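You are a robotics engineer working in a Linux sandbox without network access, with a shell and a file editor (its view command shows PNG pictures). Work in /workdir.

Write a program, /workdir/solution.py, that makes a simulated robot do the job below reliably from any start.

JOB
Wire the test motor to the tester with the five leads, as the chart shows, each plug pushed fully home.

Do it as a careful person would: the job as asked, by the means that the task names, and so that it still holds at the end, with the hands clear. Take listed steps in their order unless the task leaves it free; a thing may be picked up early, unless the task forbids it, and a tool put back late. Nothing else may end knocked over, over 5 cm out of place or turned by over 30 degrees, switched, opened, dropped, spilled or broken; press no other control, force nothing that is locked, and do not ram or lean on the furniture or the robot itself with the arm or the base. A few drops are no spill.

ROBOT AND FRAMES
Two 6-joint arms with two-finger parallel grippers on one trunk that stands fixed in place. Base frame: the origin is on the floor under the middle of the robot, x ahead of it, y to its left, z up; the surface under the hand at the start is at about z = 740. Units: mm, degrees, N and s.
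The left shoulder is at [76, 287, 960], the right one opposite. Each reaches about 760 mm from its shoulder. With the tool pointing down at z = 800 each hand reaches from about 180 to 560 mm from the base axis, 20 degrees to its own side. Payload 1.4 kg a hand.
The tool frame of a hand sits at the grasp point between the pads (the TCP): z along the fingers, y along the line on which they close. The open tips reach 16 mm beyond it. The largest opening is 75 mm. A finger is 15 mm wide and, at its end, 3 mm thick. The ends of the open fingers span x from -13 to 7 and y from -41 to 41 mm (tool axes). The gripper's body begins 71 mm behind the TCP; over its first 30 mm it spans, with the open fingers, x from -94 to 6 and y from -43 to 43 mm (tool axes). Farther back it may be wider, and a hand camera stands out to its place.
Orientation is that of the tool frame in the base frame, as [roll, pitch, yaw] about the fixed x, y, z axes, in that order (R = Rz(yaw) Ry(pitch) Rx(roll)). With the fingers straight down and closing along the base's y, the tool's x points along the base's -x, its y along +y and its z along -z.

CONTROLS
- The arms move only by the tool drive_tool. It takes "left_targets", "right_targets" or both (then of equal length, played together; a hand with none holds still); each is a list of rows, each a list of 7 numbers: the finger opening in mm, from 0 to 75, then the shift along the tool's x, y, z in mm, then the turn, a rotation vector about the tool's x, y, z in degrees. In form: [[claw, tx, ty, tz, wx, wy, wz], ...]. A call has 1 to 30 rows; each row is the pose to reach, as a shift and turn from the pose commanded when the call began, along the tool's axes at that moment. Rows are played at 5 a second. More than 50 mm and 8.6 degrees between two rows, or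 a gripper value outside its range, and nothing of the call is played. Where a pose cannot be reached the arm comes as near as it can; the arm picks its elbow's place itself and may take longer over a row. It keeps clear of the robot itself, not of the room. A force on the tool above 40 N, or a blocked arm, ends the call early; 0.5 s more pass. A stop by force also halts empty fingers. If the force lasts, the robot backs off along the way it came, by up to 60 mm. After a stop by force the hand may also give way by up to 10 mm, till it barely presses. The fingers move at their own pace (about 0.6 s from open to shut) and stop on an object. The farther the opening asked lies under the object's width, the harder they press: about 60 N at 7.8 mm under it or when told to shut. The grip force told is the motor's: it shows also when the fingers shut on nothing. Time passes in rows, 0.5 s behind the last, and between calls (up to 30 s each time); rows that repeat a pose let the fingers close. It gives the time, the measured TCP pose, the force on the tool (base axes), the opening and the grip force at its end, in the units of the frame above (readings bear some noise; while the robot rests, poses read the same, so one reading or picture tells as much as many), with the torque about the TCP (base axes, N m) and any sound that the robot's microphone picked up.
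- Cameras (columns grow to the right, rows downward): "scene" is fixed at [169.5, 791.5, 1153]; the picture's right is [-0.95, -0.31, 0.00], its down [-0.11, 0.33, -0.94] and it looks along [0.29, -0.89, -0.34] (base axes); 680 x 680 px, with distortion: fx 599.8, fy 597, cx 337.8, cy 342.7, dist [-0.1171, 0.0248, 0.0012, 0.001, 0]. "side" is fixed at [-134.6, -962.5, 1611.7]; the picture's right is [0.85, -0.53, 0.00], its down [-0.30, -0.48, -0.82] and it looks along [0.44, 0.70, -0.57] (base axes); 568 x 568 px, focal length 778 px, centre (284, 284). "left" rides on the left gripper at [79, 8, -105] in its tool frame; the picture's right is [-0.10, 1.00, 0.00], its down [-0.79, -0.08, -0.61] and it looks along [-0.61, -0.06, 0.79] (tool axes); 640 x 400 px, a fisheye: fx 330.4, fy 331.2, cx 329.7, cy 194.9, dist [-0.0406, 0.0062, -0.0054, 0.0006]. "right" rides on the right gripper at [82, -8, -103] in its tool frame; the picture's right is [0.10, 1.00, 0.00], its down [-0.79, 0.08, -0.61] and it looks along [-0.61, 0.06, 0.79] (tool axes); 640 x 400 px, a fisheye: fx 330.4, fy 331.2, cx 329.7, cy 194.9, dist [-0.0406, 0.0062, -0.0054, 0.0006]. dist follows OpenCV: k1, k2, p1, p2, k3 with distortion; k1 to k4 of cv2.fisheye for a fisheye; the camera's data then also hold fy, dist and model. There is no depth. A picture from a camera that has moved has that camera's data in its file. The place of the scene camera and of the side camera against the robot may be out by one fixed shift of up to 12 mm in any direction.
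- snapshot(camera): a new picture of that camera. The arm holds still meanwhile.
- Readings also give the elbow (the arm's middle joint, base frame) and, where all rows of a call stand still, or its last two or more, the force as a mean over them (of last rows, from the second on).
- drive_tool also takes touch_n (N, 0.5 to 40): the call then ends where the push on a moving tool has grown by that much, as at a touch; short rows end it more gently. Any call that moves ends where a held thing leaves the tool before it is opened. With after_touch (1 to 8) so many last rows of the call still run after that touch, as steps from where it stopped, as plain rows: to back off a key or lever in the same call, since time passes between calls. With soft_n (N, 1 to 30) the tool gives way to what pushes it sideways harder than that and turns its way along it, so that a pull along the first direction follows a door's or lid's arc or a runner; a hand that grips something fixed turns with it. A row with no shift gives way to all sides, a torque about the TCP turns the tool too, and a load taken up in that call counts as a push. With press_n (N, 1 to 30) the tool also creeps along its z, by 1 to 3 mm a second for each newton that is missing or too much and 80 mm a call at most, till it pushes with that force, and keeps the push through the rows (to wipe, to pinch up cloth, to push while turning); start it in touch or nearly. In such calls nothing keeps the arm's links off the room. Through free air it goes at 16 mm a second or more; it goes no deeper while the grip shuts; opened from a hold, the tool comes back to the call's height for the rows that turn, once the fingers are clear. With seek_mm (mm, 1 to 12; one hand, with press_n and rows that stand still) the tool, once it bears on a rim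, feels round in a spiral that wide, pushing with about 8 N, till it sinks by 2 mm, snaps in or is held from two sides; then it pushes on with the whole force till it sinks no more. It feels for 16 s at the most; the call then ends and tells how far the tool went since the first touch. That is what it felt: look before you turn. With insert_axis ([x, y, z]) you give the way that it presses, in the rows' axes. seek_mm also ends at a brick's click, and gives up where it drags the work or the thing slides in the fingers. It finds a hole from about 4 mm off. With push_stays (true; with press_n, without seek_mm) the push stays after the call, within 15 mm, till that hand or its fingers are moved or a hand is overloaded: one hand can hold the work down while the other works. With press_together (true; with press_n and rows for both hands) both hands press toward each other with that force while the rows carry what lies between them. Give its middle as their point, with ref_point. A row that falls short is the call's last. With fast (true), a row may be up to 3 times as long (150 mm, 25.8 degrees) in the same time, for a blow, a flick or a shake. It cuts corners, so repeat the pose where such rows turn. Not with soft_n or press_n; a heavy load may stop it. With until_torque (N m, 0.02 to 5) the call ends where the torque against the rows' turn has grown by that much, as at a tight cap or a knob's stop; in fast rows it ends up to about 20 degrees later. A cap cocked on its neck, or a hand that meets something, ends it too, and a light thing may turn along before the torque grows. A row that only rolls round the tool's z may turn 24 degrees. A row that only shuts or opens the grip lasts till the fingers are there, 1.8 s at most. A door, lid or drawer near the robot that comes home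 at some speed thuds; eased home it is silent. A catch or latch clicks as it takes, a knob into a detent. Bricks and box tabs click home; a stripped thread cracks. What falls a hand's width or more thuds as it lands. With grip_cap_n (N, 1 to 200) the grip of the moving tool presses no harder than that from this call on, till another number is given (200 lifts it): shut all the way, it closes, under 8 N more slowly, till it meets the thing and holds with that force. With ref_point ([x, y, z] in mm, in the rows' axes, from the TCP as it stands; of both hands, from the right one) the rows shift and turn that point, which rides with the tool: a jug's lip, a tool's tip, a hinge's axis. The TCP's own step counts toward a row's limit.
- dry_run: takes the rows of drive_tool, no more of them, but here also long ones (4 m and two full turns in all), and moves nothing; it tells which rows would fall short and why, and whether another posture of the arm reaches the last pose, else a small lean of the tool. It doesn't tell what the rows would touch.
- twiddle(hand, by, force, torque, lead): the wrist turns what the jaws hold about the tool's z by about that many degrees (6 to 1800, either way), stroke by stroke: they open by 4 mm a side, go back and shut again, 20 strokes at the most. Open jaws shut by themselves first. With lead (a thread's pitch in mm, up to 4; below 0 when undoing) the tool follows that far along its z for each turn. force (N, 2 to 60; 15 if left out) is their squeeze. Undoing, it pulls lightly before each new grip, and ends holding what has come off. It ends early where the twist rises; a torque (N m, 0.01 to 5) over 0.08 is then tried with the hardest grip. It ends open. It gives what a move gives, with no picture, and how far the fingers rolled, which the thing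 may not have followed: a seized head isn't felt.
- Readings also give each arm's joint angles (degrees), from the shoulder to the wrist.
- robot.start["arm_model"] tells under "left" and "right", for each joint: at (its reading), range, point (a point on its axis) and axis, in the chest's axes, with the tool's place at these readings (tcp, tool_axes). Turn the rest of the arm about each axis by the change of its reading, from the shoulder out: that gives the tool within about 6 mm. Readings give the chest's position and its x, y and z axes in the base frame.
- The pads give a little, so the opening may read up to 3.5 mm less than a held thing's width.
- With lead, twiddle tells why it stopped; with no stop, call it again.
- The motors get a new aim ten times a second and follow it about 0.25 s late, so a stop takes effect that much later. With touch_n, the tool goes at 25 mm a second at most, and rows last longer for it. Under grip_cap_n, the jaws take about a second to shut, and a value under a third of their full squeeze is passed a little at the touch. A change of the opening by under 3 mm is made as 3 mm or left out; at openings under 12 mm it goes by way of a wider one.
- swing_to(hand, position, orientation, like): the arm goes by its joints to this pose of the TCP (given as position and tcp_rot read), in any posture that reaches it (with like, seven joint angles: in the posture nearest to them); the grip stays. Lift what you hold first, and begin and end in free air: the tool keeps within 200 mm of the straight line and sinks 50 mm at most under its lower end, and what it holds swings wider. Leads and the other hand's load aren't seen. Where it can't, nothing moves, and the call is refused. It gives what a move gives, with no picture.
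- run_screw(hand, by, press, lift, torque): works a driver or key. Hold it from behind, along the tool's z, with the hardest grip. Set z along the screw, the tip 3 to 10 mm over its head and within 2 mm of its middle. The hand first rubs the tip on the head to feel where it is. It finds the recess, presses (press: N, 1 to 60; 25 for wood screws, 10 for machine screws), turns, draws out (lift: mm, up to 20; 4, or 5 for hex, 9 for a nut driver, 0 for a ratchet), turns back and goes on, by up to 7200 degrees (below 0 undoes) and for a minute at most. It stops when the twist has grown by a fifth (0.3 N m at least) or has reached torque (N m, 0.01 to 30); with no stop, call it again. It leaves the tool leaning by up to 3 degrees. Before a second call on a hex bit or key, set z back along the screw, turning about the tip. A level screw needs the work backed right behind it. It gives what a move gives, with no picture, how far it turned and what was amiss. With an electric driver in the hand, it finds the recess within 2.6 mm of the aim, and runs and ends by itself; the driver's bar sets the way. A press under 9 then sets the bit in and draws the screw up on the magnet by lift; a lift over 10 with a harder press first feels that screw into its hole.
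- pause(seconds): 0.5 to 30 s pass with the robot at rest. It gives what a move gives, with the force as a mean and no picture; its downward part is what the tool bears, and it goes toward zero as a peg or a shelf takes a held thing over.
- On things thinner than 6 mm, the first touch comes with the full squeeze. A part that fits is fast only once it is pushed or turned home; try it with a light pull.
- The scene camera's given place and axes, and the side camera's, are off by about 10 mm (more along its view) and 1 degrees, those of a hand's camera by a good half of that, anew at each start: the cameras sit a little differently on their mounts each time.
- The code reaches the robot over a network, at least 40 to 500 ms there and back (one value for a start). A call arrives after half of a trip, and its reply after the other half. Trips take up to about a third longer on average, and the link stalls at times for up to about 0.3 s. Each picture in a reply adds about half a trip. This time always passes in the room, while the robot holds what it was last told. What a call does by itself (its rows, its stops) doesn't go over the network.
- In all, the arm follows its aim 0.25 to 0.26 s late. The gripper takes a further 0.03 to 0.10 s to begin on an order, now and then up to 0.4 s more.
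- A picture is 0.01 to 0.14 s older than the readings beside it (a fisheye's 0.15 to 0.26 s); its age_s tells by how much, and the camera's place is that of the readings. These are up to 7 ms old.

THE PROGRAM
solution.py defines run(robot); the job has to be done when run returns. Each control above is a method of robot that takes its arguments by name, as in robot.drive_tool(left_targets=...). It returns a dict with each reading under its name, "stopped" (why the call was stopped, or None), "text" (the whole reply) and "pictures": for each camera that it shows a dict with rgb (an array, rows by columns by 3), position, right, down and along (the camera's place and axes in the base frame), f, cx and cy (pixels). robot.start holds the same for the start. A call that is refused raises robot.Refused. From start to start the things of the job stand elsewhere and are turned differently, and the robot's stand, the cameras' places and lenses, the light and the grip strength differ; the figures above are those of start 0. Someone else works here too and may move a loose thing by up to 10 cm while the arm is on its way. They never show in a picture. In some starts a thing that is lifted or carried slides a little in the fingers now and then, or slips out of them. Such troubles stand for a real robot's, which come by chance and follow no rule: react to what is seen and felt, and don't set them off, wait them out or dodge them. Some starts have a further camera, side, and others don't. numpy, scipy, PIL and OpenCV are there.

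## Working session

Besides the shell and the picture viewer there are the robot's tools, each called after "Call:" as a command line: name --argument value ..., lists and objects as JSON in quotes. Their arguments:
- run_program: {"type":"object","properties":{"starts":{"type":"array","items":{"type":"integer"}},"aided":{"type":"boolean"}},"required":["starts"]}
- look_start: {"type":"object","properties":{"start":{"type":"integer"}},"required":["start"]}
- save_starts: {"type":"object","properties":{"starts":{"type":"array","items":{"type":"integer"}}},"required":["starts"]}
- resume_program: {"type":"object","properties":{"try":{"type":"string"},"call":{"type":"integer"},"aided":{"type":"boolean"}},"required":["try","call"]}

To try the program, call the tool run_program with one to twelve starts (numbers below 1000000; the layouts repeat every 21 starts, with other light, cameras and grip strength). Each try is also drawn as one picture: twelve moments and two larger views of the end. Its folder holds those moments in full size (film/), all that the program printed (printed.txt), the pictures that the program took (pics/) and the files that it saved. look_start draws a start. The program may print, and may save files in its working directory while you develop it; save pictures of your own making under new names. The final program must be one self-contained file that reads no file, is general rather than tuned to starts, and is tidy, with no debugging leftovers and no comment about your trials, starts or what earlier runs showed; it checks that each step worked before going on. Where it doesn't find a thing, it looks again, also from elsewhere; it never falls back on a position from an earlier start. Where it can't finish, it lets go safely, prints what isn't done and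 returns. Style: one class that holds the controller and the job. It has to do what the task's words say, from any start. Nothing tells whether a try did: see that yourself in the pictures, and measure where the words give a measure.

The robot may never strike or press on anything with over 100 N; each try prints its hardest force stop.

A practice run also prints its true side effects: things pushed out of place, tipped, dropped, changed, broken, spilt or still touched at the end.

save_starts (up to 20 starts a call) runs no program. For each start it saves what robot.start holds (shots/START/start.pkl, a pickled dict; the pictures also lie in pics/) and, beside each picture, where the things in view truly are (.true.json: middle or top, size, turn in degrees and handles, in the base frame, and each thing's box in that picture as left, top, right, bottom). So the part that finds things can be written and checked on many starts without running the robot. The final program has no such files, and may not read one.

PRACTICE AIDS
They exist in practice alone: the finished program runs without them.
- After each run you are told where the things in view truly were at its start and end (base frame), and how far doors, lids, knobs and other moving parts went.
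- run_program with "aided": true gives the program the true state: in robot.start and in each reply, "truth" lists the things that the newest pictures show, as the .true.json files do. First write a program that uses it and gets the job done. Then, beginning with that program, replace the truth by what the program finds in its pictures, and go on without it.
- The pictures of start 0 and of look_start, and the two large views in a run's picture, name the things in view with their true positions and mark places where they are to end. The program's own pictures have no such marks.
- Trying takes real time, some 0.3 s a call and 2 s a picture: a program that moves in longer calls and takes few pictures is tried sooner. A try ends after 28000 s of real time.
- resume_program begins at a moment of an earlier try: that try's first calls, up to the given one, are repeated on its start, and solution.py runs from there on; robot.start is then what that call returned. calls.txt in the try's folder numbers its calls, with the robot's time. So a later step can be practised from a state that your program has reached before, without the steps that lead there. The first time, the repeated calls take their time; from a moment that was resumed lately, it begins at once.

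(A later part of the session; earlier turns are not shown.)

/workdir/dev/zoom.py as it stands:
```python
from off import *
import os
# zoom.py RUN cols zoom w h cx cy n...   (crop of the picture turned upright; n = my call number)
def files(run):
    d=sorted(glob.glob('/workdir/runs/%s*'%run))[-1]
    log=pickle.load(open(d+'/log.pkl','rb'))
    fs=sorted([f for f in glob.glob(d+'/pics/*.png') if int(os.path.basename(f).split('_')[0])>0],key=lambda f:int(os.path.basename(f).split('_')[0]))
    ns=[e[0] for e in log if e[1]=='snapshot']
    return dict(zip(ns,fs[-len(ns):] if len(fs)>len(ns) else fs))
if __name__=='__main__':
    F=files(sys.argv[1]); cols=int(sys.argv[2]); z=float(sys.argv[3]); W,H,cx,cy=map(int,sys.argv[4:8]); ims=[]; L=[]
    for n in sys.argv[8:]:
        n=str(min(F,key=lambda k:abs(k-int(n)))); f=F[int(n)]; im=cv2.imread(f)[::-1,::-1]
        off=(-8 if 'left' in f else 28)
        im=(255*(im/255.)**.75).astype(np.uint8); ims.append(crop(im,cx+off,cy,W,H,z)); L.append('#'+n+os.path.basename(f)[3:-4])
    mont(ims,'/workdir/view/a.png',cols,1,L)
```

View /workdir/view/a.png

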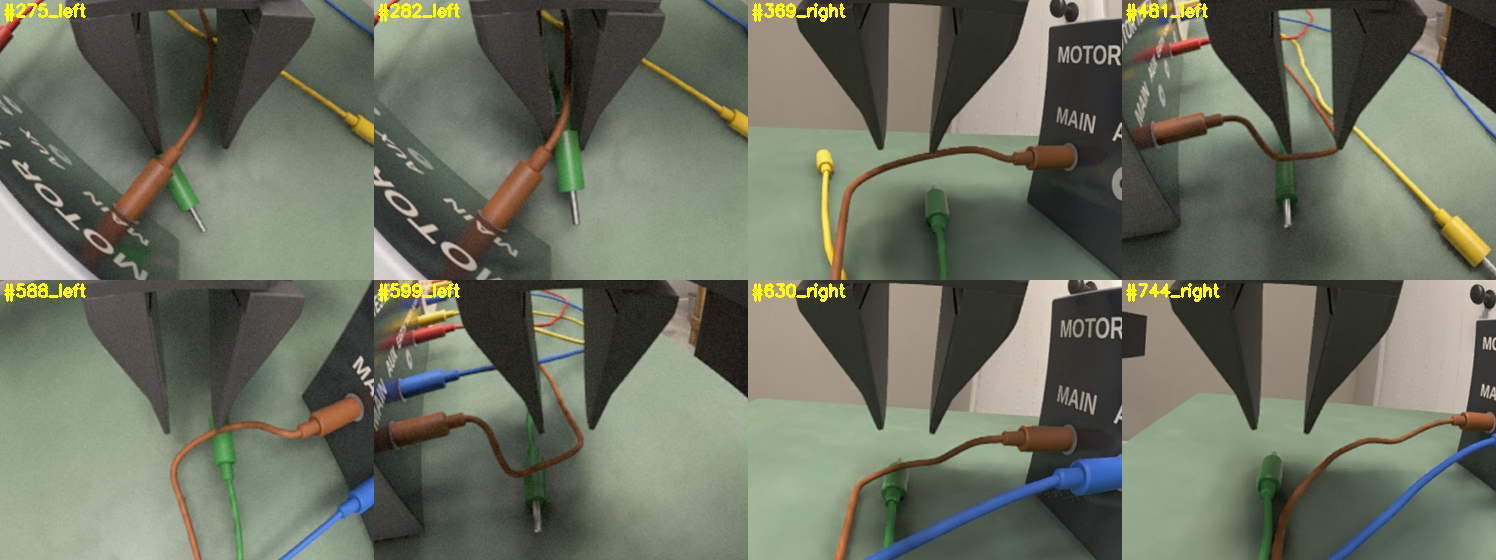

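```bash
cd /workdir; ls; ls dev | tr '\n' ' '; wc -l dev/core.py dev/p_*.py dev/dbg.py; cat dev/t52.py; cat dev/t49.py
```

```text
cks
dev
final_solution.py
pics
runs
shots
sol_031.py
sol_033.py
sol_034.py
solution.py
start0
view
an1.py an2.py an3.py an4.py an5.py an6.py an7.py ba0.pkl ba0.py ba13.pkl ba2.pkl base.py brief.sh build.sh collect.py core.bak core.py dbg.py e1.py e2.py e3.py e4.py e5.py e_lim.py e_push.py e_res.py e_tug.py ed.py exp.py final.py fing.py fresh.py full.py grasps.py layouts.pkl lib.py mkres.sh mont.py off.py old_job.py old_plan.py p_chart.bak p_chart.py p_job.bak p_job.py p_plan.bak p_plan.py panels.pkl plot.py pushes.py regress.py rerun.py res.py sheet.py show.py t10.py t11.py t12.py t13.py t14.py t15.py t16.py t17.py t18.py t19.py t2.py t20.py t21.py t22.py t23.py t24.py t25.py t26.py t27.py t28.py t29.py t3.py t30.py t31.py t32.py t33.py t34.py t35.py t36.py t37.py t38.py t39.py t4.py t40.py t41.py t42.py t43.py t44.py t45.py t46.py t47.py t47b.py t48.py t49.py t5.py t50.py t51.py t52.py t6.py t7.py t8.py t9.py t_plan.py track.py tries.sh zoom.py    693 dev/core.py
    77 dev/p_chart.py
   749 dev/p_job.py
   212 dev/p_plan.py
    56 dev/dbg.py
  1787 total
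from t49 import *
import time
from collections import Counter
ims=[]
def one(run,lo,hi,ck,colour,near):
    w=rescan(run,lo,hi,ck); w.__dict__.setdefault('rounds',1); w.missed=[]
    plug=near and (np.eye(3),np.array([*near,746.]))
    t=time.time(); plan=w.tug_plan(colour,plug); im,P=picture(w,colour); pts,loose,tied,end=w.trace(colour,plug)
    print(run,plan and (plan[0],plan[1][1],plan[2][1]),'%.1f'%(time.time()-t),len(w.cable_holds(colour,pts,loose)))
    cv2.circle(im,P(end),8,(255,0,255),2)
    if plan: cv2.arrowedLine(im,P(plan[1][1]),P(plan[2][1]),(0,0,0),2)
    ims.append(im[:400,:640])
one('037_start132',672,696,708,'brown',(492,96))
one('037_start132',59,62,58,'brown',(514,101))
one('037_start111',474,477,473,'green',(456,195))
one('037_start111',700,724,736,'green',None)
mont(ims,'/workdir/view/a.png',2,.85)
from off import *
from zoom import files
import full
def rescan(run,lo,hi,ck):
    w,_=restore(run,ck); d='/workdir/runs/'+run; log=pickle.load(open(d+'/log.pkl','rb')); F=files(run); cl={c:[] for c in w.COLOURS}
    for e in log:
        if e[1]!='snapshot': w.state=e[3] if 'left_position' in e[3] else w.state
        elif lo<=e[0]<=hi:
            v=w.mended(w.view(e[2]['camera'],pic(F[e[0]][:-4])))
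            for c in cl: cl[c].append(w.lead_points(v,c))
    w.clutter={c:np.unique(np.round(np.vstack(p)/4),axis=0)*4 for c,p in cl.items()}; return w
def picture(w,colour):
    im=np.full((480,700,3),235,np.uint8); P=lambda p:(int((w.panels['tester'][1][1]+220-p[1])*1.0),int((w.front()+30-p[0])*1.5))
    C=dict(brown=(30,80,150),red=(0,0,255),yellow=(0,200,220),green=(0,160,0),blue=(255,0,0))
    for c,pts in sorted(w.clutter.items(),key=lambda e:e[0]==colour):
        for p in pts: cv2.circle(im,P(p),2 if c==colour else 1,C[c],-1)
    return im,P
if __name__=='__main__':
    w=rescan('037_start132',672,696,708); im,P=picture(w,'brown')
    w2=rescan('031_start31',540,563,563) ; im2,_=picture(w2,'yellow')
    cv2.imwrite('/workdir/view/a.png',np.hstack([im,im2]))
```

```bash
cd /workdir/dev; cat p_job.py
```

```text
    # ------------------------------------------------------------------ survey

    def within_reach(self, hand, pose):
        """The pose, drawn towards the shoulder as far as the arm needs."""
        towards = self.unit(np.array([76, 287 if hand == "left" else -287, pose[1][2]]) - pose[1])
        nearer = ((pose[0], pose[1] + step * towards) for step in range(0, 161, 20))
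        return next((pose for pose in nearer if self.margin(hand, pose) > 6), None)

    def visit(self, hand, pose, gap):
        """Take a hand to a viewpoint, or as near as it gets, and return its picture."""
        self.opening[hand], pose = gap, self.within_reach(hand, pose)
        if pose:
            self.travel(hand, pose)
        return self.look(hand)

    def viewpoint(self, hand, offset, yaw, tilt):
        """A pose before the tester for the left hand, or its mirror image before the motor for the right."""
        panel, side = ("tester", 1) if hand == "left" else ("motor", -1)
        return self.tool(side * yaw, tilt), self.panels[panel][1] + np.multiply(offset, [1, side, 1])

    def find_panels(self):
        """Find both rows of sockets roughly; returns the pictures that showed them."""
        shown = []
        for x, y in ((300, 0), (300, 110), (300, -110), (370, 0), (260, 50)):
            places = {"left": (x, y + 130, 925.0), "right": (x, y - 190, 925.0)}
            order = self.HANDS if y >= 0 else self.HANDS[::-1]
            views = {hand: self.visit(hand, (self.tool(0, 45), np.array(places[hand])), 0) for hand in order}
            for panel, hand in zip(self.PANELS * 2, self.HANDS + self.HANDS[::-1]):
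                pose = panel not in self.panels and self.find_panel(views[hand], panel)
                if pose:
                    self.panels[panel] = pose
                    self.sight(views[hand], [panel], 20, 3)
            shown += views.values()
            if len(self.panels) == 2:
                return shown
        raise Unfinished("the sockets of the tester and the motor were not found")

    def sight_across(self, view, panel):
        """Find the rings of the panel that the other arm has measured; the arms may still disagree on its depth."""
        R, p = self.panels[panel]
        for depth in (0, 12, -12, 24, -24, 36, -36):
            self.panels[panel] = R, p + [depth, 0, 0]
            self.sight(view, [panel], 24, 5)
            if (panel, 0) in view.marks:
                break
        self.panels[panel] = R, p

    def measure_panels(self, aside):
        """Find the panels, calibrate the arms on their rings and copy their labels; aside shifts the viewpoints."""
        self.panels, self.labels, self.wording = {}, {}, defaultdict(list)
        views = self.find_panels()
        for offset, yaw, tilt, reach in (((-75, 0, 110), 0, 30, 30), ((-140, 0, 160), 0, 20, 18),
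                                         ((-120, 130, 70), -35, 38, 18), ((-50, 0, 62), 0, 50, 14)):
            for hand, panel in zip(self.HANDS, self.PANELS):
                views.append(self.visit(hand, self.viewpoint(hand, np.add(offset, [0, aside, 0]), yaw, tilt), 75))
                self.sight(views[-1], [panel], reach, 3)
            self.calibrate_arms(views)
        for view in views:
            self.sight_across(view, self.PANELS[view.hand == "left"])
        self.calibrate_arms(views)
        for view in views:
            self.sight(view, self.PANELS, 8, 3)
        self.calibrate_arms(views)
        for view in views[::-1]:
            panel = self.PANELS[self.HANDS.index(view.hand)]
            if sum(key[0] == panel for key in view.marks) >= 3:
                self.copy_labels(view, panel)
        self.note("survey", [len(v.marks) for v in views], ["%.1f" % np.abs(self.mark_misses(v)).max(initial=0) for v in views],
                  *[(p[1][:2], round(self.heading(p), 1)) for p in self.panels.values()], self.stand_edge)

    def survey(self):
        """Calibrate the hands' cameras, then measure the panels till all ten sockets and labels are known."""
        for hand in self.HANDS:
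            view = self.view(hand, self.robot.start["pictures"][hand])
            self.balance(view)
            self.calibrate_mount(view)
        for aside in (0, 30, -30):
            self.measure_panels(aside)
            if len(self.labels) == 10:
                return
            for hand in self.HANDS:
                self.park(hand)
        raise Unfinished("the sockets could not be measured")

    def study_chart(self):
        """Read the chart till no doubt is left, with the fingers open and shut so that they hide none of it."""
        evidence = {panel: np.zeros((5, 5)) for panel in self.PANELS}
        for (offset, yaw, tilt), hand in itertools.product(self.CHART_VIEWS, self.HANDS):
            views = [self.visit(hand, self.viewpoint(hand, offset, yaw, tilt), 75)]
            self.grip(hand, 0)
            for panel, match in self.chart_matches(views + [self.look(hand)]):
                evidence[panel] += match
            orders, margins = zip(*map(self.paired, evidence.values()))
            self.note("chart", orders, np.round(margins, 2).tolist())
            if min(margins) > 0.25:
                break
        if min(margins) < 0.05:
            raise Unfinished("the chart could not be read")
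        self.chart = {colour: tuple(zip(self.PANELS, pair)) for colour, pair in zip(self.COLOURS, zip(*orders))}

    # ------------------------------------------------------------------ finding and taking plugs

    def vacant(self, colour):
        return [key for key in self.chart[colour] if key not in self.filled]

    def seated(self, colour):
        return [key for key in self.chart[colour] if key in self.filled]

    def loose_plugs(self, view, colour):
        """Plugs of a colour that a picture shows on the bench, as (quality, pose); a clear one rates about 2.5."""
        plugs, seated = [], [self.socket(*key) - [15, 0, 0] for key in self.seated(colour)]
        for likeness, plug in self.lying_plugs(view, colour):
            score, plug = self.search_plug(view, colour, plug, range(-4, 5), range(-2, 3), [0], yaws=range(-8, 9, 4))
            plug, found = self.fit_plug(view, colour, plug, (2, 1, 1, 1, 4))
            level = self.on_level(view, self.project(view, plug[1]), self.SOCKET_Z)
            doubts = sum(name == colour and np.linalg.norm(plug[1] - place) < 25 for name, place in self.phantoms)
            distance = np.linalg.norm(plug[1] - self.camera(view)[1])
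            quality = likeness + score + found - 0.25 * doubts - (distance - 350) / 800
            room = self.distance(plug[1] + np.outer([-15, 15], plug[0][:, 0]), self.panel_boxes()).min()
            if quality > 1.5 and room > -4 and all(np.linalg.norm(level - seat) > 22 for seat in seated):
                plugs.append((quality, self.facing(view, colour, plug)))
        return plugs

    def facing(self, view, colour, plug):
        """The plug's pose, turned round if the cable shows at its front."""
        return (plug[0] @ self.frame(180), plug[1]) if self.cable_lead(view, colour, plug) < -10 else plug

    def lead_points(self, view, colour):
        """Where a picture shows a lead: on the bench, or arching down to it from a socket."""
        shown = self.mask(view.rgb, colour)
        for redder in self.FRINGES.get(colour, ()):
            core = cv2.morphologyEx(self.mask(view.rgb, redder), cv2.MORPH_OPEN, np.ones((2, 2)))
            shown *= 1 - cv2.dilate(core, np.ones((7, 7)))
        pixels = np.argwhere(shown)[:, ::-1]
        points = self.on_level(view, pixels, self.TABLE + 3)
        for height, key in itertools.product(range(10, 46, 7), self.seated(colour)):
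            higher = self.on_level(view, pixels, self.TABLE + height)
            hanging = np.linalg.norm((higher - self.socket(*key))[:, :2], axis=1) < 170 - 2.3 * height
            points[hanging] = higher[hanging]
        return points[np.linalg.norm(points - self.camera(view)[1], axis=1) < 440]

    def scan(self, first, thorough=False):
        """Look over the bench till all loose plugs are accounted for; returns them as (colour, pose, quality)."""
        found = {colour: self.sightings.get(colour, []) for colour in self.chart if self.vacant(colour)}
        clutter = {colour: [] for colour in self.COLOURS}
        for offset, tilt, gap in self.OVERVIEWS:
            for hand in sorted(self.HANDS, key=lambda hand: hand != first):
                view = self.mended(self.visit(hand, self.viewpoint(hand, offset, 0, tilt), gap))
                for colour, plugs in found.items():
                    merged = []
                    for quality, plug in sorted(plugs + self.loose_plugs(view, colour), key=lambda entry: -entry[0]):
                        if all(np.linalg.norm(plug[1] - other[1]) > 45 for _, other in merged):
                            merged.append((quality, plug))
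                    found[colour] = merged[:len(self.vacant(colour))]
                for colour, points in clutter.items():
                    points.append(self.lead_points(view, colour))
            sure = sum(quality > self.SURE for plugs in found.values() for quality, _ in plugs)
            if sure + len(self.filled) >= 10 and not thorough:
                break
        footprint = np.array(list(itertools.product(np.linspace(-22, 15, 20), range(-6, 7, 2), [3 - self.RADIUS])))
        for colour, points in clutter.items():
            bodies = [footprint @ R.T + p for quality, (R, p) in found.get(colour, []) if quality > self.LIKELY]
            self.clutter[colour] = np.vstack([np.unique(np.round(np.vstack(points) / 4), axis=0) * 4, *bodies])
        self.note("scan", len(points), *["%s %.2f %s" % (c, q, self.describe(c, p)) for c, plugs in found.items() for q, p in plugs])
        self.sightings = {colour: [(min(quality, self.SURE + 0.05), plug) for quality, plug in plugs
                                   if quality > self.LIKELY] for colour, plugs in found.items()}
        return [(colour, plug, quality) for colour, plugs in found.items() for quality, plug in plugs]

    def park(self, hand):
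        pose = self.tool(0, 10), np.array([260, 480 if hand == "left" else -480, 960.0])
        for _ in range(3):
            if np.linalg.norm(self.pose(hand)[1] - pose[1]) > 30:
                self.travel(hand, pose)

    def spot_plug(self, hand, job):
        """Measure a job's plug from close by; None if it is not there. Its cable may hold one end of it up."""
        view, colour, expected = self.mended(self.look(hand)), job.colour, self.levelled(job.plug)
        score, level = self.search_plug(view, colour, expected, np.arange(-27, 28, 1.5), range(-16, 17), [0],
                                        yaws=range(-20, 21, 5))
        options = []
        for pitch in (0, 6, -6, -12) if self.failures[job.key] % 3 < 2 else (0,):
            gain, plug = self.search_plug(view, colour, self.raised(level, abs(pitch) / 4),
                                          range(-15, 16), (-1, 0, 1), [0], [pitch], (-3, 0, 3))
            options.append((gain - 0.005 * abs(pitch), pitch, plug))
        score, pitch, plug = max(options, key=lambda option: option[0])
        plug, found = self.fit_plug(view, colour, plug, (5, 3, 3, 2 if pitch else 1, 4), (3, 3, 2, 2))
        self.note("spot %.2f %.2f %.0f" % (score, found, self.cable_lead(view, colour, plug)), self.describe(colour, plug), pitch)
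        if score < 0.42 or found < 0.35:
            self.phantoms.append((colour, expected[1]))
            return None
        plug = self.facing(view, colour, plug)
        R = self.frame(self.heading(plug), self.slope(plug) - 1.5 if pitch else 0)
        middle = self.on_level(view, self.project(view, plug[1]), self.LYING_Z + self.HALF * abs(R[2, 0]))
        return R, middle + self.misjudged[hand, job.key] * self.unit(R[:, 0] * [1, 1, 0])

    def approach(self, hand, pose):
        """Go to a pose closely enough for the fingers to straddle a plug; tells whether nothing stopped the hand."""
        goal = pose
        for _ in range(3):
            if not self.ease(hand, goal):
                return False
            miss = self.twist(self.pose(hand), pose)
            if abs(miss[:3] @ pose[0][:, 1]) < 1.7 and np.linalg.norm(miss[:2]) < 4:
                break
            goal = self.shifted(goal, 0.5 * miss)
        return True

    def touch_down(self, hand, pose):
        """Lower the hand till the bench bears it; tells how far above the pose that is."""
        for height in np.arange(4.5, -13, -3):
            self.ease(hand, self.raised(pose, height), 5)
            if self.state[hand + "_wrist_force"][2] > 2.5:
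                break
        self.note("down", height, self.twist(pose, self.pose(hand)), self.state[hand + "_wrist_force"])
        return self.pose(hand)[1][2] - pose[1][2]

    def take(self, hand, plug, grasp):
        """Close the fingers on a plug just spotted below and lift it; returns its pose in the tool frame, or None.

        The height at which the fingers meet the bench tells how far along the line of sight the plug lies."""
        ray = plug[1] - self.compose(self.pose(hand), self.mount[hand])[1]
        held, pose = None, self.grasp_pose(plug, grasp)
        for height, leeway in ((17, 2.5), (8, 3.5), (8, np.inf)):
            if not self.approach(hand, self.raised(pose, height)):
                break
            sunk = self.touch_down(hand, pose) - self.TOUCH
            if sunk > 8:
                break
            if not grasp.endwise:
                plug = plug[0], plug[1] + ray * sunk / ray[2]
                pose = self.grasp_pose(plug, grasp)
            if grasp.endwise or abs((self.pose(hand)[1] - pose[1]) @ plug[0][:, 0]) < leeway:
                self.grip(hand, 2 * self.HALF - 6 if grasp.endwise else self.SHUT)
                held = self.compose(self.inverse(self.pose(hand)), plug)
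                self.note("gap", self.state[hand + "_finger_gap"], self.describe_held(self.straightened(held)))
                break
            self.ease(hand, self.raised(self.pose(hand), 7))
        if held and not self.holding(hand, grasp.endwise):
            self.grip(hand, grasp.gap)
            held = None
        self.ease(hand, self.hover(pose, grasp.gap))
        return held

    def straightened(self, held):
        """A plug's pose in the tool frame once the pads have centred it."""
        axis = self.unit(held[0][:, 0] * [1, 0, 1])
        return np.c_[axis, [0, 1, 0], np.cross(axis, [0, 1, 0])], held[1] * [1, 0, 1]

    def follow_plug(self, view, task, refine=False):
        """Measure the held plug anew if it has slid; tells whether it still sits well enough for its socket."""
        colour, plug = task.colour, self.compose(view.tool, task.held)
        if refine:
            plug = self.search_plug(view, colour, plug, range(-7, 8), (-0.7, 0, 0.7), [0])[1]
            plug = self.fit_plug(view, colour, plug, (2.5, 0.7, 0.6, 0.6, 1.5))[0]
        stayed = self.search_plug(view, colour, plug, [0], (-0.4, 0, 0.4), (-0.4, 0, 0.4))[0]
< truncated lines 257-469 >
...ask.held = task.held[0], task.held[1] - ray * (touch - 0.5) / (ray @ task.held[0][:, 0])
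                self.note("held felt", self.describe_held(task.held))
            else:
                probes.append(probes.pop(0))
        return False

    def push_home(self, task, forces):
        """One firm push along the line that the pin has taken."""
        tip = self.tip(task)
        self.press(task, tip[1:] + [0, 1], [(min(tip[0] + force / 4, 22), force) for force in forces], 45, 3)
        self.relax(task.hand)

    def seat_gap(self, view, colour, home):
        """How far a plug in a socket stands off its home, from where its colour ends: (gap, how well it shows)."""
        R = home[0]
        score, plug = self.search_plug(view, colour, home, np.arange(-16, 3.1, 0.5), (-0.7, 0, 0.7), [0])
        for droop in (9, 15):
            axes = self.frame(0, droop)
            hanging = self.compose(home, (axes, [self.HALF, 0, 0] - 27 * axes[:, 0]))
            likeness = self.search_plug(view, colour, hanging, range(-4, 3), range(-4, 5), [0], yaws=(-8, 0, 8))[0]
            if likeness > score + 0.03:
                return self.HANGING, likeness
        eye, steps = R.T @ (self.camera(view)[1] - plug[1]), np.arange(-6, 6.01, 0.1)
        rim = [[(self.HALF + step, 6.3 * np.cos(angle), 6.3 * np.sin(angle)) for step in steps]
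               for angle in np.arctan2(eye[2], eye[1]) + np.radians([-30, -15, 0, 15, 30])]
        profile = self.sample(view.rgb, self.project(view, rim @ R.T + plug[1])).mean(axis=0) @ self.COLOURS[colour][3]
        end = steps[np.argmax(profile < (profile[:25].mean() + profile[-30:].mean()) / 2)]
        return (home[1] - plug[1]) @ R[:, 0] - end - 0.3, score

    def seated_plug(self, task):
        """Stand back from a socket and measure the gap between its plug and the panel; None if no plug is in it."""
        hand, R, mouth = task.hand, self.panels[task.key[0]][0], self.socket(*task.key)
        task.held, best = None, (None, 0.47)
        for tilt, back, above in ((20, 38, 45), (30, 30, 50), (self.TILT, 25, 45), (12, 55, 55)):
            tool = self.tool(self.heading((R, mouth)), tilt)
            pose = tool, mouth + R @ [-back, 0, above] - tool @ self.FINGERTIP
            if self.margin(hand, pose) < 5:
                continue
            if np.linalg.norm(self.pose(hand)[1] - pose[1]) > 75 or self.pose(hand)[1][2] > pose[1][2] - 25:
                self.travel(hand, pose)
            self.ease(hand, self.shifted(pose, -task.bias * [1, 1, 1, 0, 0, 0]), 14)
            view = self.sight_panel(task, 10)
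            gap, score = self.seat_gap(view, task.colour, (R, mouth - self.HALF * R[:, 0]))
            self.note("seat", task.key, task.colour, tilt, len(view.marks), "%.2f" % score, gap,
                      self.describe(task.colour, (R, mouth - (self.HALF + gap) * R[:, 0])))
            if len(view.marks) >= 3 and score > best[1] and gap > -2.5:
                best = gap, score
            if best[1] > 0.62 or len(view.marks) >= 3 and score < 0.25:
                break
        return best[0]

    def secure(self, task):
        """See that a socket's plug is fully home, and if not take hold again and push; tells whether it is home."""
        for attempt in range(4):
            gap = self.seated_plug(task)
            if gap is None:
                self.filled.pop(task.key, None)
                return False
            self.filled[task.key] = task.colour
            if gap < 0.8 + 0.35 * attempt or attempt == 3:
                return gap < 1.9
            self.realign(task.hand)
            task.lead = np.zeros(6)
            for rise in (17, 17, np.interp(gap, (7, self.HANGING), (-1, -10))):
                pose = self.at_socket(task.key, self.ready(), (self.PIN - gap, 0, rise))
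                self.ease(task.hand, self.shifted(pose, -task.bias), 6)
            self.grip(task.hand, self.SHUT)
            if self.holding(task.hand):
                plug = self.compose(self.at_socket(task.key, self.ready(), (self.PIN - gap, 0, 0)), self.ready())
                task.held = self.straightened(self.compose(self.inverse(self.tool_pose(task)), plug))
                jammed = attempt == 2 and gap > 1.9 and self.redone[task.key] < 2
                if (gap > 10 or jammed) and self.pull_out(task):
                    return False
                self.push_home(task, (2, 4, 8, 12, 16, 20, 24, 24 + 2 * attempt))
            self.grip(task.hand, 26)

    def pull_out(self, task):
        """Draw a held plug that will not go home out of its socket and lay it down; tells whether it came out."""
        self.redone[task.key] += 1
        for force in (8, 16, 24):
            if self.tip(task)[0] > 5:
                self.press(task, self.tip(task)[1:], [(8, -force)], 12, 3)
                self.relax(task.hand)
        self.withdraw(task)
        if self.tip(task)[0] > 0:
            return False
        del self.filled[task.key]
        R = self.panels[task.key[0]][0]
        spot = R, self.socket(*task.key) + R @ [-100, 0, self.LYING_Z - self.SOCKET_Z]
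        self.lay_down(task.hand, task.held, spot, self.grasp(0, self.TILT, along=self.BEHIND))
        return True

    def insert(self, task):
        """Carry a held plug to its socket and push it in; tells whether it went in."""
        if not self.travel(task.hand, self.at_socket(task.key, task.held, (-25, 0, 3)), task.held):
            return False
        self.realign(task.hand)
        self.snapped = False
        if self.sight_plug(task, 12) and self.find_hole(task):
            self.push_home(task, (12, 16, 20, 24))
            if self.snapped or self.tip(task)[0] > 7:
                return True
        self.withdraw(task)
        return self.tip(task)[0] > 5

    def withdraw(self, task):
        R, p = self.pose(task.hand)
        self.ease(task.hand, (R, p - [28 + max(self.tip(task)[0], -28), 0, 0]))

    # ------------------------------------------------------------------ the job

    def other(self, hand):
        return self.HANDS[hand == "left"]

    def destination(self, colour, plug, plugs):
        """The socket for a plug: of a lead's two loose ends, the one on the tester's side goes to the tester."""
        keys = self.vacant(colour)
        sides = [other[1][1] for name, other, _ in plugs if name == colour and other is not plug]
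        divide = sides[0] if sides else np.mean([self.socket(*key)[1] for key in keys])
        return max(keys, key=lambda key: np.sign(plug[1][1] - divide) * self.socket(*key)[1])

    def inside(self, plug):
        """Whether a plug lies within the span of the sockets."""
        return self.socket("motor", 4)[1] - 40 < plug[1][1] < self.socket("tester", 0)[1] + 40

    def urgency(self, job):
        """Sorting key: first the plugs that could slip under the stand, get covered by leads, or fall off the top."""
        x, depth = job.plug[1][0], self.front() - job.plug[1][0]
        troubles = job.quality < self.LIKELY, self.failures[job.key] // 3, job.key in self.deferred, job.crowded
        if x < self.stand_edge + 45:
            return troubles, 0, x
        if self.inside(job.plug):
            return troubles, 2 if job.blocked else 1, depth
        return troubles, 3 if depth > self.BRINK else 4, depth

    def jobs(self, plugs):
        """What is to be done with each loose plug, the most urgent first."""
        jobs = [SimpleNamespace(colour=colour, plug=plug, quality=quality, key=self.destination(colour, plug, plugs),
                                others=[other for _, other, seen in plugs if other is not plug and seen > self.LIKELY])
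                for colour, plug, quality in plugs]
        for job in jobs:
            job.blocked = any(self.in_front(other, job.key) for other in job.others)
            grasp = self.grasp(0, self.TILT, along=self.BEHIND)
            job.crowded = self.crowding(job.colour, self.grasp_pose(job.plug, grasp), grasp.gap) > 30
            job.rivals = [other.key for other in jobs if other is not job and self.inside(other.plug)]
            job.buries = (self.front() - job.plug[1][0] > 70 and self.rounds < 3
                          and any(self.in_front(other, job.key, 70, 70) for other in job.others))
        return sorted((job for job in jobs if self.failures[job.key] < 5 * self.rounds and not job.buries),
                      key=self.urgency)

    def plan(self, job):
        """Where to take a plug: straight to its socket if that can be done well, else to a better place."""
        direct = self.direct_plan(job.colour, job.plug, job.key)
        in_the_way = (job.blocked and not self.shifted_ends[job.key]
                      and any(self.in_front(job.plug, key) for key in job.rivals))
        if direct and (direct.cost < 14 and not in_the_way or job.key in self.shifted_last):
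            return direct
        shift = self.shift_plan(job)
        return shift if shift and (not direct or shift.cost < direct.cost - 5 + 12 * in_the_way) else direct

    def work_on(self, job):
        """Plug one end in, or else move it to where that can be done next; returns the hand that was used, or None."""
        hand, colour, key = None, job.colour, job.key
        self.sightings[colour] = [(self.SURE - 0.1, plug) for _, plug in self.sightings[colour] if plug is not job.plug]
        if self.stuck[key] >= 2:
            self.stuck[key], hand = 0, self.tug(colour, job.plug)
            if hand:
                return hand
        self.stuck[key] += 1
        for _ in range(4):
            plan = self.plan(job)
            if not plan:
                break
            hand, grasp = plan.hand, plan.grasp
            self.note("PLAN", colour, key, hand, vars(grasp), plan.spot and (plan.spot[1], self.heading(plan.spot)), job.blocked)
            self.park(self.other(hand))
            self.opening[hand] = grasp.gap
            self.travel(hand, self.hover(self.grasp_pose(job.plug, grasp), grasp.gap))
            self.realign(hand)
            plug = self.spot_plug(hand, job)
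            if not plug:
                break
            pose, change, job.plug = self.grasp_pose(plug, grasp), self.twist(job.plug, plug), plug
            feasible = self.margin(hand, pose) > 1 and self.clearance([pose], grasp.gap)[0] > -4
            if not feasible or np.linalg.norm(change[:3]) > 18 or abs(change[5]) > 12:
                continue
            if self.carry(job, plan):
                return hand
            self.setbacks[hand, key] += 1
            self.missed.append(pose)
            break
        self.failures[key] += 1
        return hand

    def carry(self, job, plan):
        """Take the plug under the hand and bring it where the plan says; tells whether it got there."""
        hand, grasp = plan.hand, plan.grasp
        held = self.take(hand, job.plug, grasp)
        self.shifted_last.discard(job.key)
        if not held:
            return False
        view = self.look(hand)
        snagged = self.snagged(view, job.colour)
        self.note("SNAGGED", snagged, only=bool(snagged))
        if snagged and self.snags[job.key] < 3 * self.rounds:
            self.snags[job.key] += 1
            self.deferred |= {job.key} if any(map(self.vacant, snagged)) else set()
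            self.lay_down(hand, held, self.spot_aside(job, plan), grasp)
            return False
        self.stuck[job.key] = 0
        if plan.spot:
            arrived = self.travel(hand, self.hover(self.grasp_pose(plan.spot, grasp), grasp.gap), held)
            self.lay_down(hand, held, plan.spot if arrived else job.plug, grasp)
            self.shifted_last.add(job.key)
            self.shifted_ends[job.key] += 1
            return arrived and self.shifted_ends[job.key] <= 4
        task = self.new_task(hand, job.colour, job.key, self.straightened(held))
        if self.follow_plug(view, task, True) and self.insert(task):
            self.relax(hand)
            self.grip(hand, 26)
            self.filled[job.key] = job.colour
            self.secure(task)
        elif self.state[hand + "_finger_gap"] > self.SHUT + 2:
            ahead = self.compose(self.inverse(self.straightened(held)), task.held)[1][0]
            self.misjudged[hand, job.key] = np.clip(0.7 * self.misjudged[hand, job.key] + 0.6 * (ahead - 1.5), -5, 5)
            self.lay_down(hand, held, job.plug, grasp)
        return job.key in self.filled

    def inspect(self):
        """Look at every socket, and push home any plug that has come loose; returns the sockets that are not done."""
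        undone = []
        for key, colour in sorted(((key, colour) for colour, keys in self.chart.items() for key in keys),
                                  key=lambda entry: self.socket(*entry[0])[1]):
            hand = max(self.HANDS, key=lambda hand: self.socket_margin(hand, key))
            self.park(self.other(hand))
            self.opening[hand] = 26
            if not self.secure(self.new_task(hand, colour, key, None)):
                undone.append(key)
        self.park(hand)
        return undone

    def wire(self, hand="left"):
        """Plug in one end after another; returns the sockets that are not done."""
        for _ in range(70):
            used = None
            if len(self.filled) < 10:
                self.note("MARK", hand)
                used = next(filter(None, map(self.work_on, self.jobs(self.scan(hand)))), None)
                hand = used or hand
            if not used:
                self.note("MARK", hand)
                undone, self.rounds = self.inspect(), self.rounds + 1
                if not undone or self.rounds > 5:
                    return undone
                for colour in filter(self.vacant, self.chart):
                    seen = [plug for name, plug, quality in self.scan(hand, thorough=True)
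                            if name == colour and quality > self.SURE]
                    self.tug(colour, seen[0] if len(seen) == len(self.vacant(colour)) == 1 else None)
                self.sightings = {}
        return self.inspect()

    def leave(self, hand):
        """Set down whatever a hand still holds, and take it clear of the work."""
        if self.panels and self.state[hand + "_finger_gap"] > self.opening[hand] + 3:
            R, p = self.pose(hand)
            self.travel(hand, (R, np.array([min(p[0], self.front() - 80), p[1], self.TABLE + 18])))
            self.grip(hand, 44)
        self.park(hand)

    def perform(self):
        """Do the job, and say what is left undone."""
        try:
            self.survey()
            self.study_chart()
            for panel, index in self.wire():
                print(f"Not done: socket {index + 1} from the left on the {panel} has no plug fully home.")
        except Unfinished as trouble:
            print(f"Not done: no lead is plugged in, as {trouble}.")
        finally:
            for hand in self.HANDS:
                self.leave(hand)
```

```bash
cd /workdir/dev; sed -n 250,475p p_job.py
```

```text
    def follow_plug(self, view, task, refine=False):
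        """Measure the held plug anew if it has slid; tells whether it still sits well enough for its socket."""
        colour, plug = task.colour, self.compose(view.tool, task.held)
        if refine:
            plug = self.search_plug(view, colour, plug, range(-7, 8), (-0.7, 0, 0.7), [0])[1]
            plug = self.fit_plug(view, colour, plug, (2.5, 0.7, 0.6, 0.6, 1.5))[0]
        stayed = self.search_plug(view, colour, plug, [0], (-0.4, 0, 0.4), (-0.4, 0, 0.4))[0]
        slid, other = self.search_plug(view, colour, plug, (-6, 0, 6), (-0.7, 0, 0.7), np.arange(-9, 9.1, 0.6),
                                       range(-2, 21, 2))
        if slid > stayed + 0.09 + 0.01 * self.failures[task.key]:
            plug = self.fit_plug(view, colour, other, (3, 0.7, 1.5, 2, 1.5))[0]
        task.held = self.compose(self.inverse(view.tool), plug)
        self.note("held %.2f %.2f" % (stayed, slid), self.describe_held(task.held), only=refine or slid > stayed + 0.07)
        R, p = self.compose(self.inverse(self.ready()), task.held)
        room = self.clearance([self.at_socket(task.key, task.held, (self.PIN, 0, 0))], 12)[0]
        return self.holding(task.hand) and slid > 0.33 and abs(self.turned(R)[1]) < 5.5 and p[2] > -4.3 and room > -1

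    def snagged(self, view, colour):
        """The other leads that run through the slot between the fingers, in front of the held plug."""
        (R, p), half, snagged = view.tool, view.gap / 2, []
        slot, tips = (self.showing(view, [np.array(list(itertools.product(*box))) @ R.T + p]) > 0
                      for box in (((2, 6), (-half, half), (-10, 5)), ((6, 8), (-half - 6, half + 6), (8, 18))))
        for other in set(self.COLOURS) - {colour}:
            mask = cv2.morphologyEx(np.uint8(self.mask(2 * view.rgb, other)), cv2.MORPH_OPEN, np.ones((3, 3)))
            count, blobs = cv2.connectedComponents(mask)
            if np.any(np.minimum(*(np.bincount(blobs[zone], minlength=count)[1:] for zone in (slot, tips))) > 6):
                snagged.append(other)
        return snagged

    def holding(self, hand, endwise=False):
        width = 2 * (self.HALF if endwise else self.RADIUS)
        return width - 4 < self.state[hand + "_finger_gap"] < width + 12 * endwise

    def lay_down(self, hand, held, spot, grasp):
        pose = self.grasp_pose(spot, grasp)
        self.travel(hand, self.hover(pose, grasp.gap), held)
        self.ease(hand, self.raised(pose, 6), 6)
        self.touch_down(hand, pose)
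        self.opening[hand] = max(grasp.gap, 26)
        self.ease(hand, self.raised(self.pose(hand), 3))
        self.ease(hand, self.hover(pose, grasp.gap))

    def trace(self, colour, plug):
        """Follow a lead over the bench from its loose plug or, if that is hidden, from the other end.

        Returns its points, the lengths of cable from each to the loose and to the other end, and the loose end."""
        points = self.clutter[colour]
        points = points[(np.abs(points[:, 2] - self.TABLE - 3) < 3) & (self.distance(points, self.panel_boxes()) > 0)]
        sources = [plug[1]] if plug else [self.anchor(key) for key in self.seated(colour)] + list(points[:1])
        steps = cdist(*[np.vstack([*sources[:1], points])[:, :2]] * 2)
        bridged = np.where(np.arange(len(steps)) > 0, 30, 45 if plug else 150)
        lengths = dijkstra(steps * (steps < bridged[:, None]), indices=0)[1:]
        points, lengths = points[lengths < self.LEAD], lengths[lengths < self.LEAD]
        if plug or not len(points):
            return points, lengths, self.LEAD - lengths, plug and plug[1]
        return points, lengths.max() - lengths, lengths, points[np.argmax(lengths)]

    def anchor(self, key):
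        """Where the cable leaves a socket's plug."""
        return self.socket(*key) - [45, 0, 0]

    def cable_holds(self, colour, points, loose):
        """Poses for pinching a traced lead, each with its point's index: uncluttered and near the loose end first."""
        holds = []
        for index in np.flatnonzero(loose > 55)[::4]:
            near = points[np.linalg.norm(points - points[index], axis=1) < 24, :2]
            spread, axes = np.linalg.eigh(np.cov(near.T)) if len(near) > 8 else ((1, 0), None)
            if spread[1] > 2.5 * spread[0]:
                yaw = np.degrees(np.arctan2(axes[1, 1], axes[0, 1]))
                for R in (self.tool(yaw, 15), self.tool(yaw + 180, 15)):
                    pose = R, np.r_[near.mean(axis=0), self.TABLE] - R @ [-4.5, 0, 16]
                    crowding = self.crowding(colour, pose, 24)
                    if crowding < 8 * self.rounds and self.clearance([pose], 24)[0] > 8:
                        holds.append((crowding + 3 * self.bad_luck(pose) + 0.1 * loose[index], pose, index))
        return [hold[1:] for hold in sorted(holds, key=lambda hold: hold[0])]

    def tug_plan(self, colour, plug):
        """The hand, and the poses between which it can drag a loose plug into the open without straining the lead."""
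        points, loose, tied, end = self.trace(colour, plug)
        others = np.vstack([points[:, :2] for name, points in self.clutter.items() if name != colour])
        places = np.array(list(itertools.product(
            self.front() - np.arange(80, 210, 25), np.arange(-90, 91, 20) * 3 + self.middle())))
        for (pose, index), hand in itertools.product(self.cable_holds(colour, points, loose), self.HANDS):
            if self.margin(hand, pose, self.hover(pose, 24)) > 6:
                towards = self.unit(end[:2] - places)
                pull, rest = np.linalg.norm(end[:2] - places, axis=1) - loose[index], places + towards * loose[index]
                cost = (0.15 * np.abs(pull - 110) + np.maximum(0, 30 - cdist(rest, others).min(axis=1, initial=30))
                        + 40 * np.maximum(0, -towards[:, 0]) + 0.6 * np.maximum(0, rest[:, 0] - self.front() + 90))
                for key in self.seated(colour):
                    cost[np.linalg.norm(places - self.anchor(key)[:2], axis=1) > tied[index]] = np.inf
                for choice in np.argsort(cost)[:20]:
                    goal = pose[0], np.r_[places[choice], pose[1][2] + 12]
                    useful = pull[choice] > 50 and cost[choice] < 40 + 10 * self.rounds
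                    if useful and self.clearance([goal], 24)[0] > 8 and self.margin(hand, goal) > 4:
                        return hand, pose, goal
        return None

    def tug(self, colour, plug=None):
        """Draw a plug that cannot be seen or taken into the open by its cable, held lightly so that it can slide.

        Returns the hand that was used, or None."""
        plan = self.tug_plan(colour, plug) if len(self.clutter[colour]) else None
        self.note("TUG", colour, plug and plug[1], plan and (plan[0], plan[1][1], self.heading(plan[1]), plan[2][1]))
        if not plan:
            return None
        hand, pose, goal = plan
        self.missed.append(pose)
        self.park(self.other(hand))
        self.opening[hand] = 24
        self.travel(hand, self.hover(pose, 24))
        self.realign(hand)
        offsets = (self.lead_points(self.look(hand), colour) - pose[1]) @ pose[0]
        aside = offsets[(np.abs(offsets[:, 0]) < 12) & (np.abs(offsets[:, 1]) < 22), 1]
        pose = pose[0], pose[1] + (np.median(aside) if len(aside) else 0) * pose[0][:, 1]
        if len(aside) > 40 and self.approach(hand, self.raised(pose, 12)):
            self.touch_down(hand, (pose[0], np.r_[self.pose(hand)[1][:2], pose[1][2]]))
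            self.opening[hand] = 0
            self.drive(hand, [self.aim[hand]] * 8, grip_cap_n=5)
            self.note("pinch", self.state[hand + "_finger_gap"], self.state[hand + "_grip_force"], np.median(aside), len(aside))
            if self.state[hand + "_finger_gap"] < 5:
                self.ease(hand, self.raised(self.pose(hand), 12))
                self.ease(hand, goal, 12)
            self.note("pinch", self.state[hand + "_finger_gap"], self.state[hand + "_grip_force"])
            self.opening[hand] = 24
            self.drive(hand, [self.aim[hand]] * 3, grip_cap_n=200)
        self.ease(hand, self.raised(self.pose(hand), self.HOVER))
        self.sightings[colour] = []
        return hand

    # ------------------------------------------------------------------ plugging in

    def new_task(self, hand, colour, key, held):
        """A plug on its way into a socket; bias is the hand's error as seen, lead what its commands have to add."""
        known = [place for place in self.biases if place[0] == hand]
        nearest = min(known, key=lambda place: np.linalg.norm(self.socket(*place[1]) - self.socket(*key)), default=None)
        bias = self.biases.get(nearest, np.zeros(6))
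        return SimpleNamespace(hand=hand, colour=colour, key=key, held=held, bias=bias, lead=np.zeros(6))

    def tool_pose(self, task):
        return self.shifted(self.pose(task.hand), task.bias)

    def tip(self, task):
        """The held plug's tip from its socket's mouth, in the panel's axes."""
        R, p = self.compose(self.tool_pose(task), task.held)
        return (p + (self.HALF + self.PIN) * R[:, 0] - self.socket(*task.key)) @ self.panels[task.key[0]][0]

    def sight_panel(self, task, reach):
        """Take a picture and let the panel's marks correct where the hand is thought to be."""
        view = self.look(task.hand)
        view.tool = self.tool_pose(task)
        if any(self.locate(view, task.key[0], wider, task.held) for wider in (reach, 20)):
            self.locate(view, task.key[0], 5, task.held)
            task.bias = self.biases[task.hand, task.key] = self.twist(self.pose(task.hand), view.tool)
        return view

    def sight_plug(self, task, reach):
        """Measure hand and plug before the socket; tells whether the plug still sits well enough in the fingers."""
        view = self.sight_panel(task, reach)
        self.note("sight", len(view.marks), task.key in view.marks, "tip", self.tip(task), "bias", task.bias,
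                  self.describe(task.colour, self.compose(view.tool, task.held)))
        return self.follow_plug(view, task)

    def aim_turns(self, task, offset):
        pose = self.at_socket(task.key, task.held, offset)
        return self.turns_to(task.hand, self.shifted(pose, task.lead - task.bias))

    def run_up(self, task, offset):
        """Come up to the socket with each joint turning one way only, so that friction acts alike every time."""
        turns = self.aim_turns(task, offset)
        run = turns - self.aim_turns(task, offset - [15, 0, 0])
        drag, run = np.sign(run) * self.FRICTION, np.sign(run) * np.maximum(np.abs(run), 1)
        back = self.moved(task.hand, turns - run - drag)
        forth = [self.moved(task.hand, turns - run * share + drag) for share in (0.8, 0.6, 0.4, 0.2, 0, 0, 0)]
        self.drive(task.hand, self.line(self.aim[task.hand], back, 12) + [back] * 2 + forth)

    def press(self, task, side, stages, step, hold=1):
        """Push the plug through stages of (depth, force), commanding as much more as the force bends the joints."""
        hand, rows = task.hand, [self.aim[task.hand]]
        drag = np.sign(self.aim_turns(task, [-3, *side]) - self.aim_turns(task, [-18, *side])) * self.FRICTION
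        for depth, force in stages:
            turns, push = self.aim_turns(task, [depth, *side]), force * self.panels[task.key[0]][0][:, 0]
            (R, _), jacobian = self.chain(hand, self.joints(hand) + turns)
            lever = R @ (task.held[1] + (self.HALF + self.PIN) * task.held[0][:, 0])
            torques = np.degrees(jacobian[:3]).T @ push + jacobian[3:].T @ np.cross(lever, push)
            rows += self.line(rows[-1], self.moved(hand, turns + drag + torques / self.STIFFNESS), step)
        self.drive(hand, rows[1:] + rows[-1:] * hold)
        self.note("press", stages[-1], "tip", self.tip(task), "SNAP" * self.snapped)
        return self.tip(task)

    def relax(self, hand):
        """Take the load off the arm, leaving the hand where it is."""
        if np.linalg.norm(self.aim[hand][1] - self.reading(hand)[1]) > 1:
            self.glide(hand, self.reading(hand), 30)

    def line_up(self, task, offset):
        """Bring the pin's tip to an offset from the socket by sight; tells whether the plug is still held well."""
        for gain, leeway in zip((0.7, 0.6, 0.5, 0.4, 0.4, 0.4, 0.4), (1, 1, 1, 1.2, 1.4, 1.7, np.inf)):
            self.run_up(task, offset)
            if not self.sight_plug(task, 8):
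                return False
            if np.linalg.norm((self.tip(task) - offset) / [4, 0.8, 1.1]) < leeway:
                return True
            task.lead += gain * self.twist(self.tool_pose(task), self.at_socket(task.key, task.held, offset))

    def find_hole(self, task):
        """Line the pin up by sight and feel for the hole; tells whether the pin went in."""
        probes = list(self.PROBES)
        for _ in range(len(probes) + 1):
            offset = np.array([-3, *probes[0]]) + [0, 0, 0.7]
            if not self.line_up(task, offset):
                return False
            touch = self.press(task, offset[1:], ((3, 1), (6, 3.5)), 5.5)[0]
            depth = self.press(task, offset[1:], ((8, 5), (12, 8)), 8, 2)[0]
            if depth > 7 and depth - touch > 4.5 or self.snapped:
                return True
            self.relax(task.hand)
            if depth - touch < 2.5 and abs(touch - 0.5) > 3.5:
                # The pin met the panel at another depth than it was seen at: move the plug along the line of sight.
                ray = task.held[1] - self.mount[task.hand][1]
                task.held = task.held[0], task.held[1] - ray * (touch - 0.5) / (ray @ task.held[0][:, 0])
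                self.note("held felt", self.describe_held(task.held))
            else:
                probes.append(probes.pop(0))
        return False

    def push_home(self, task, forces):
```

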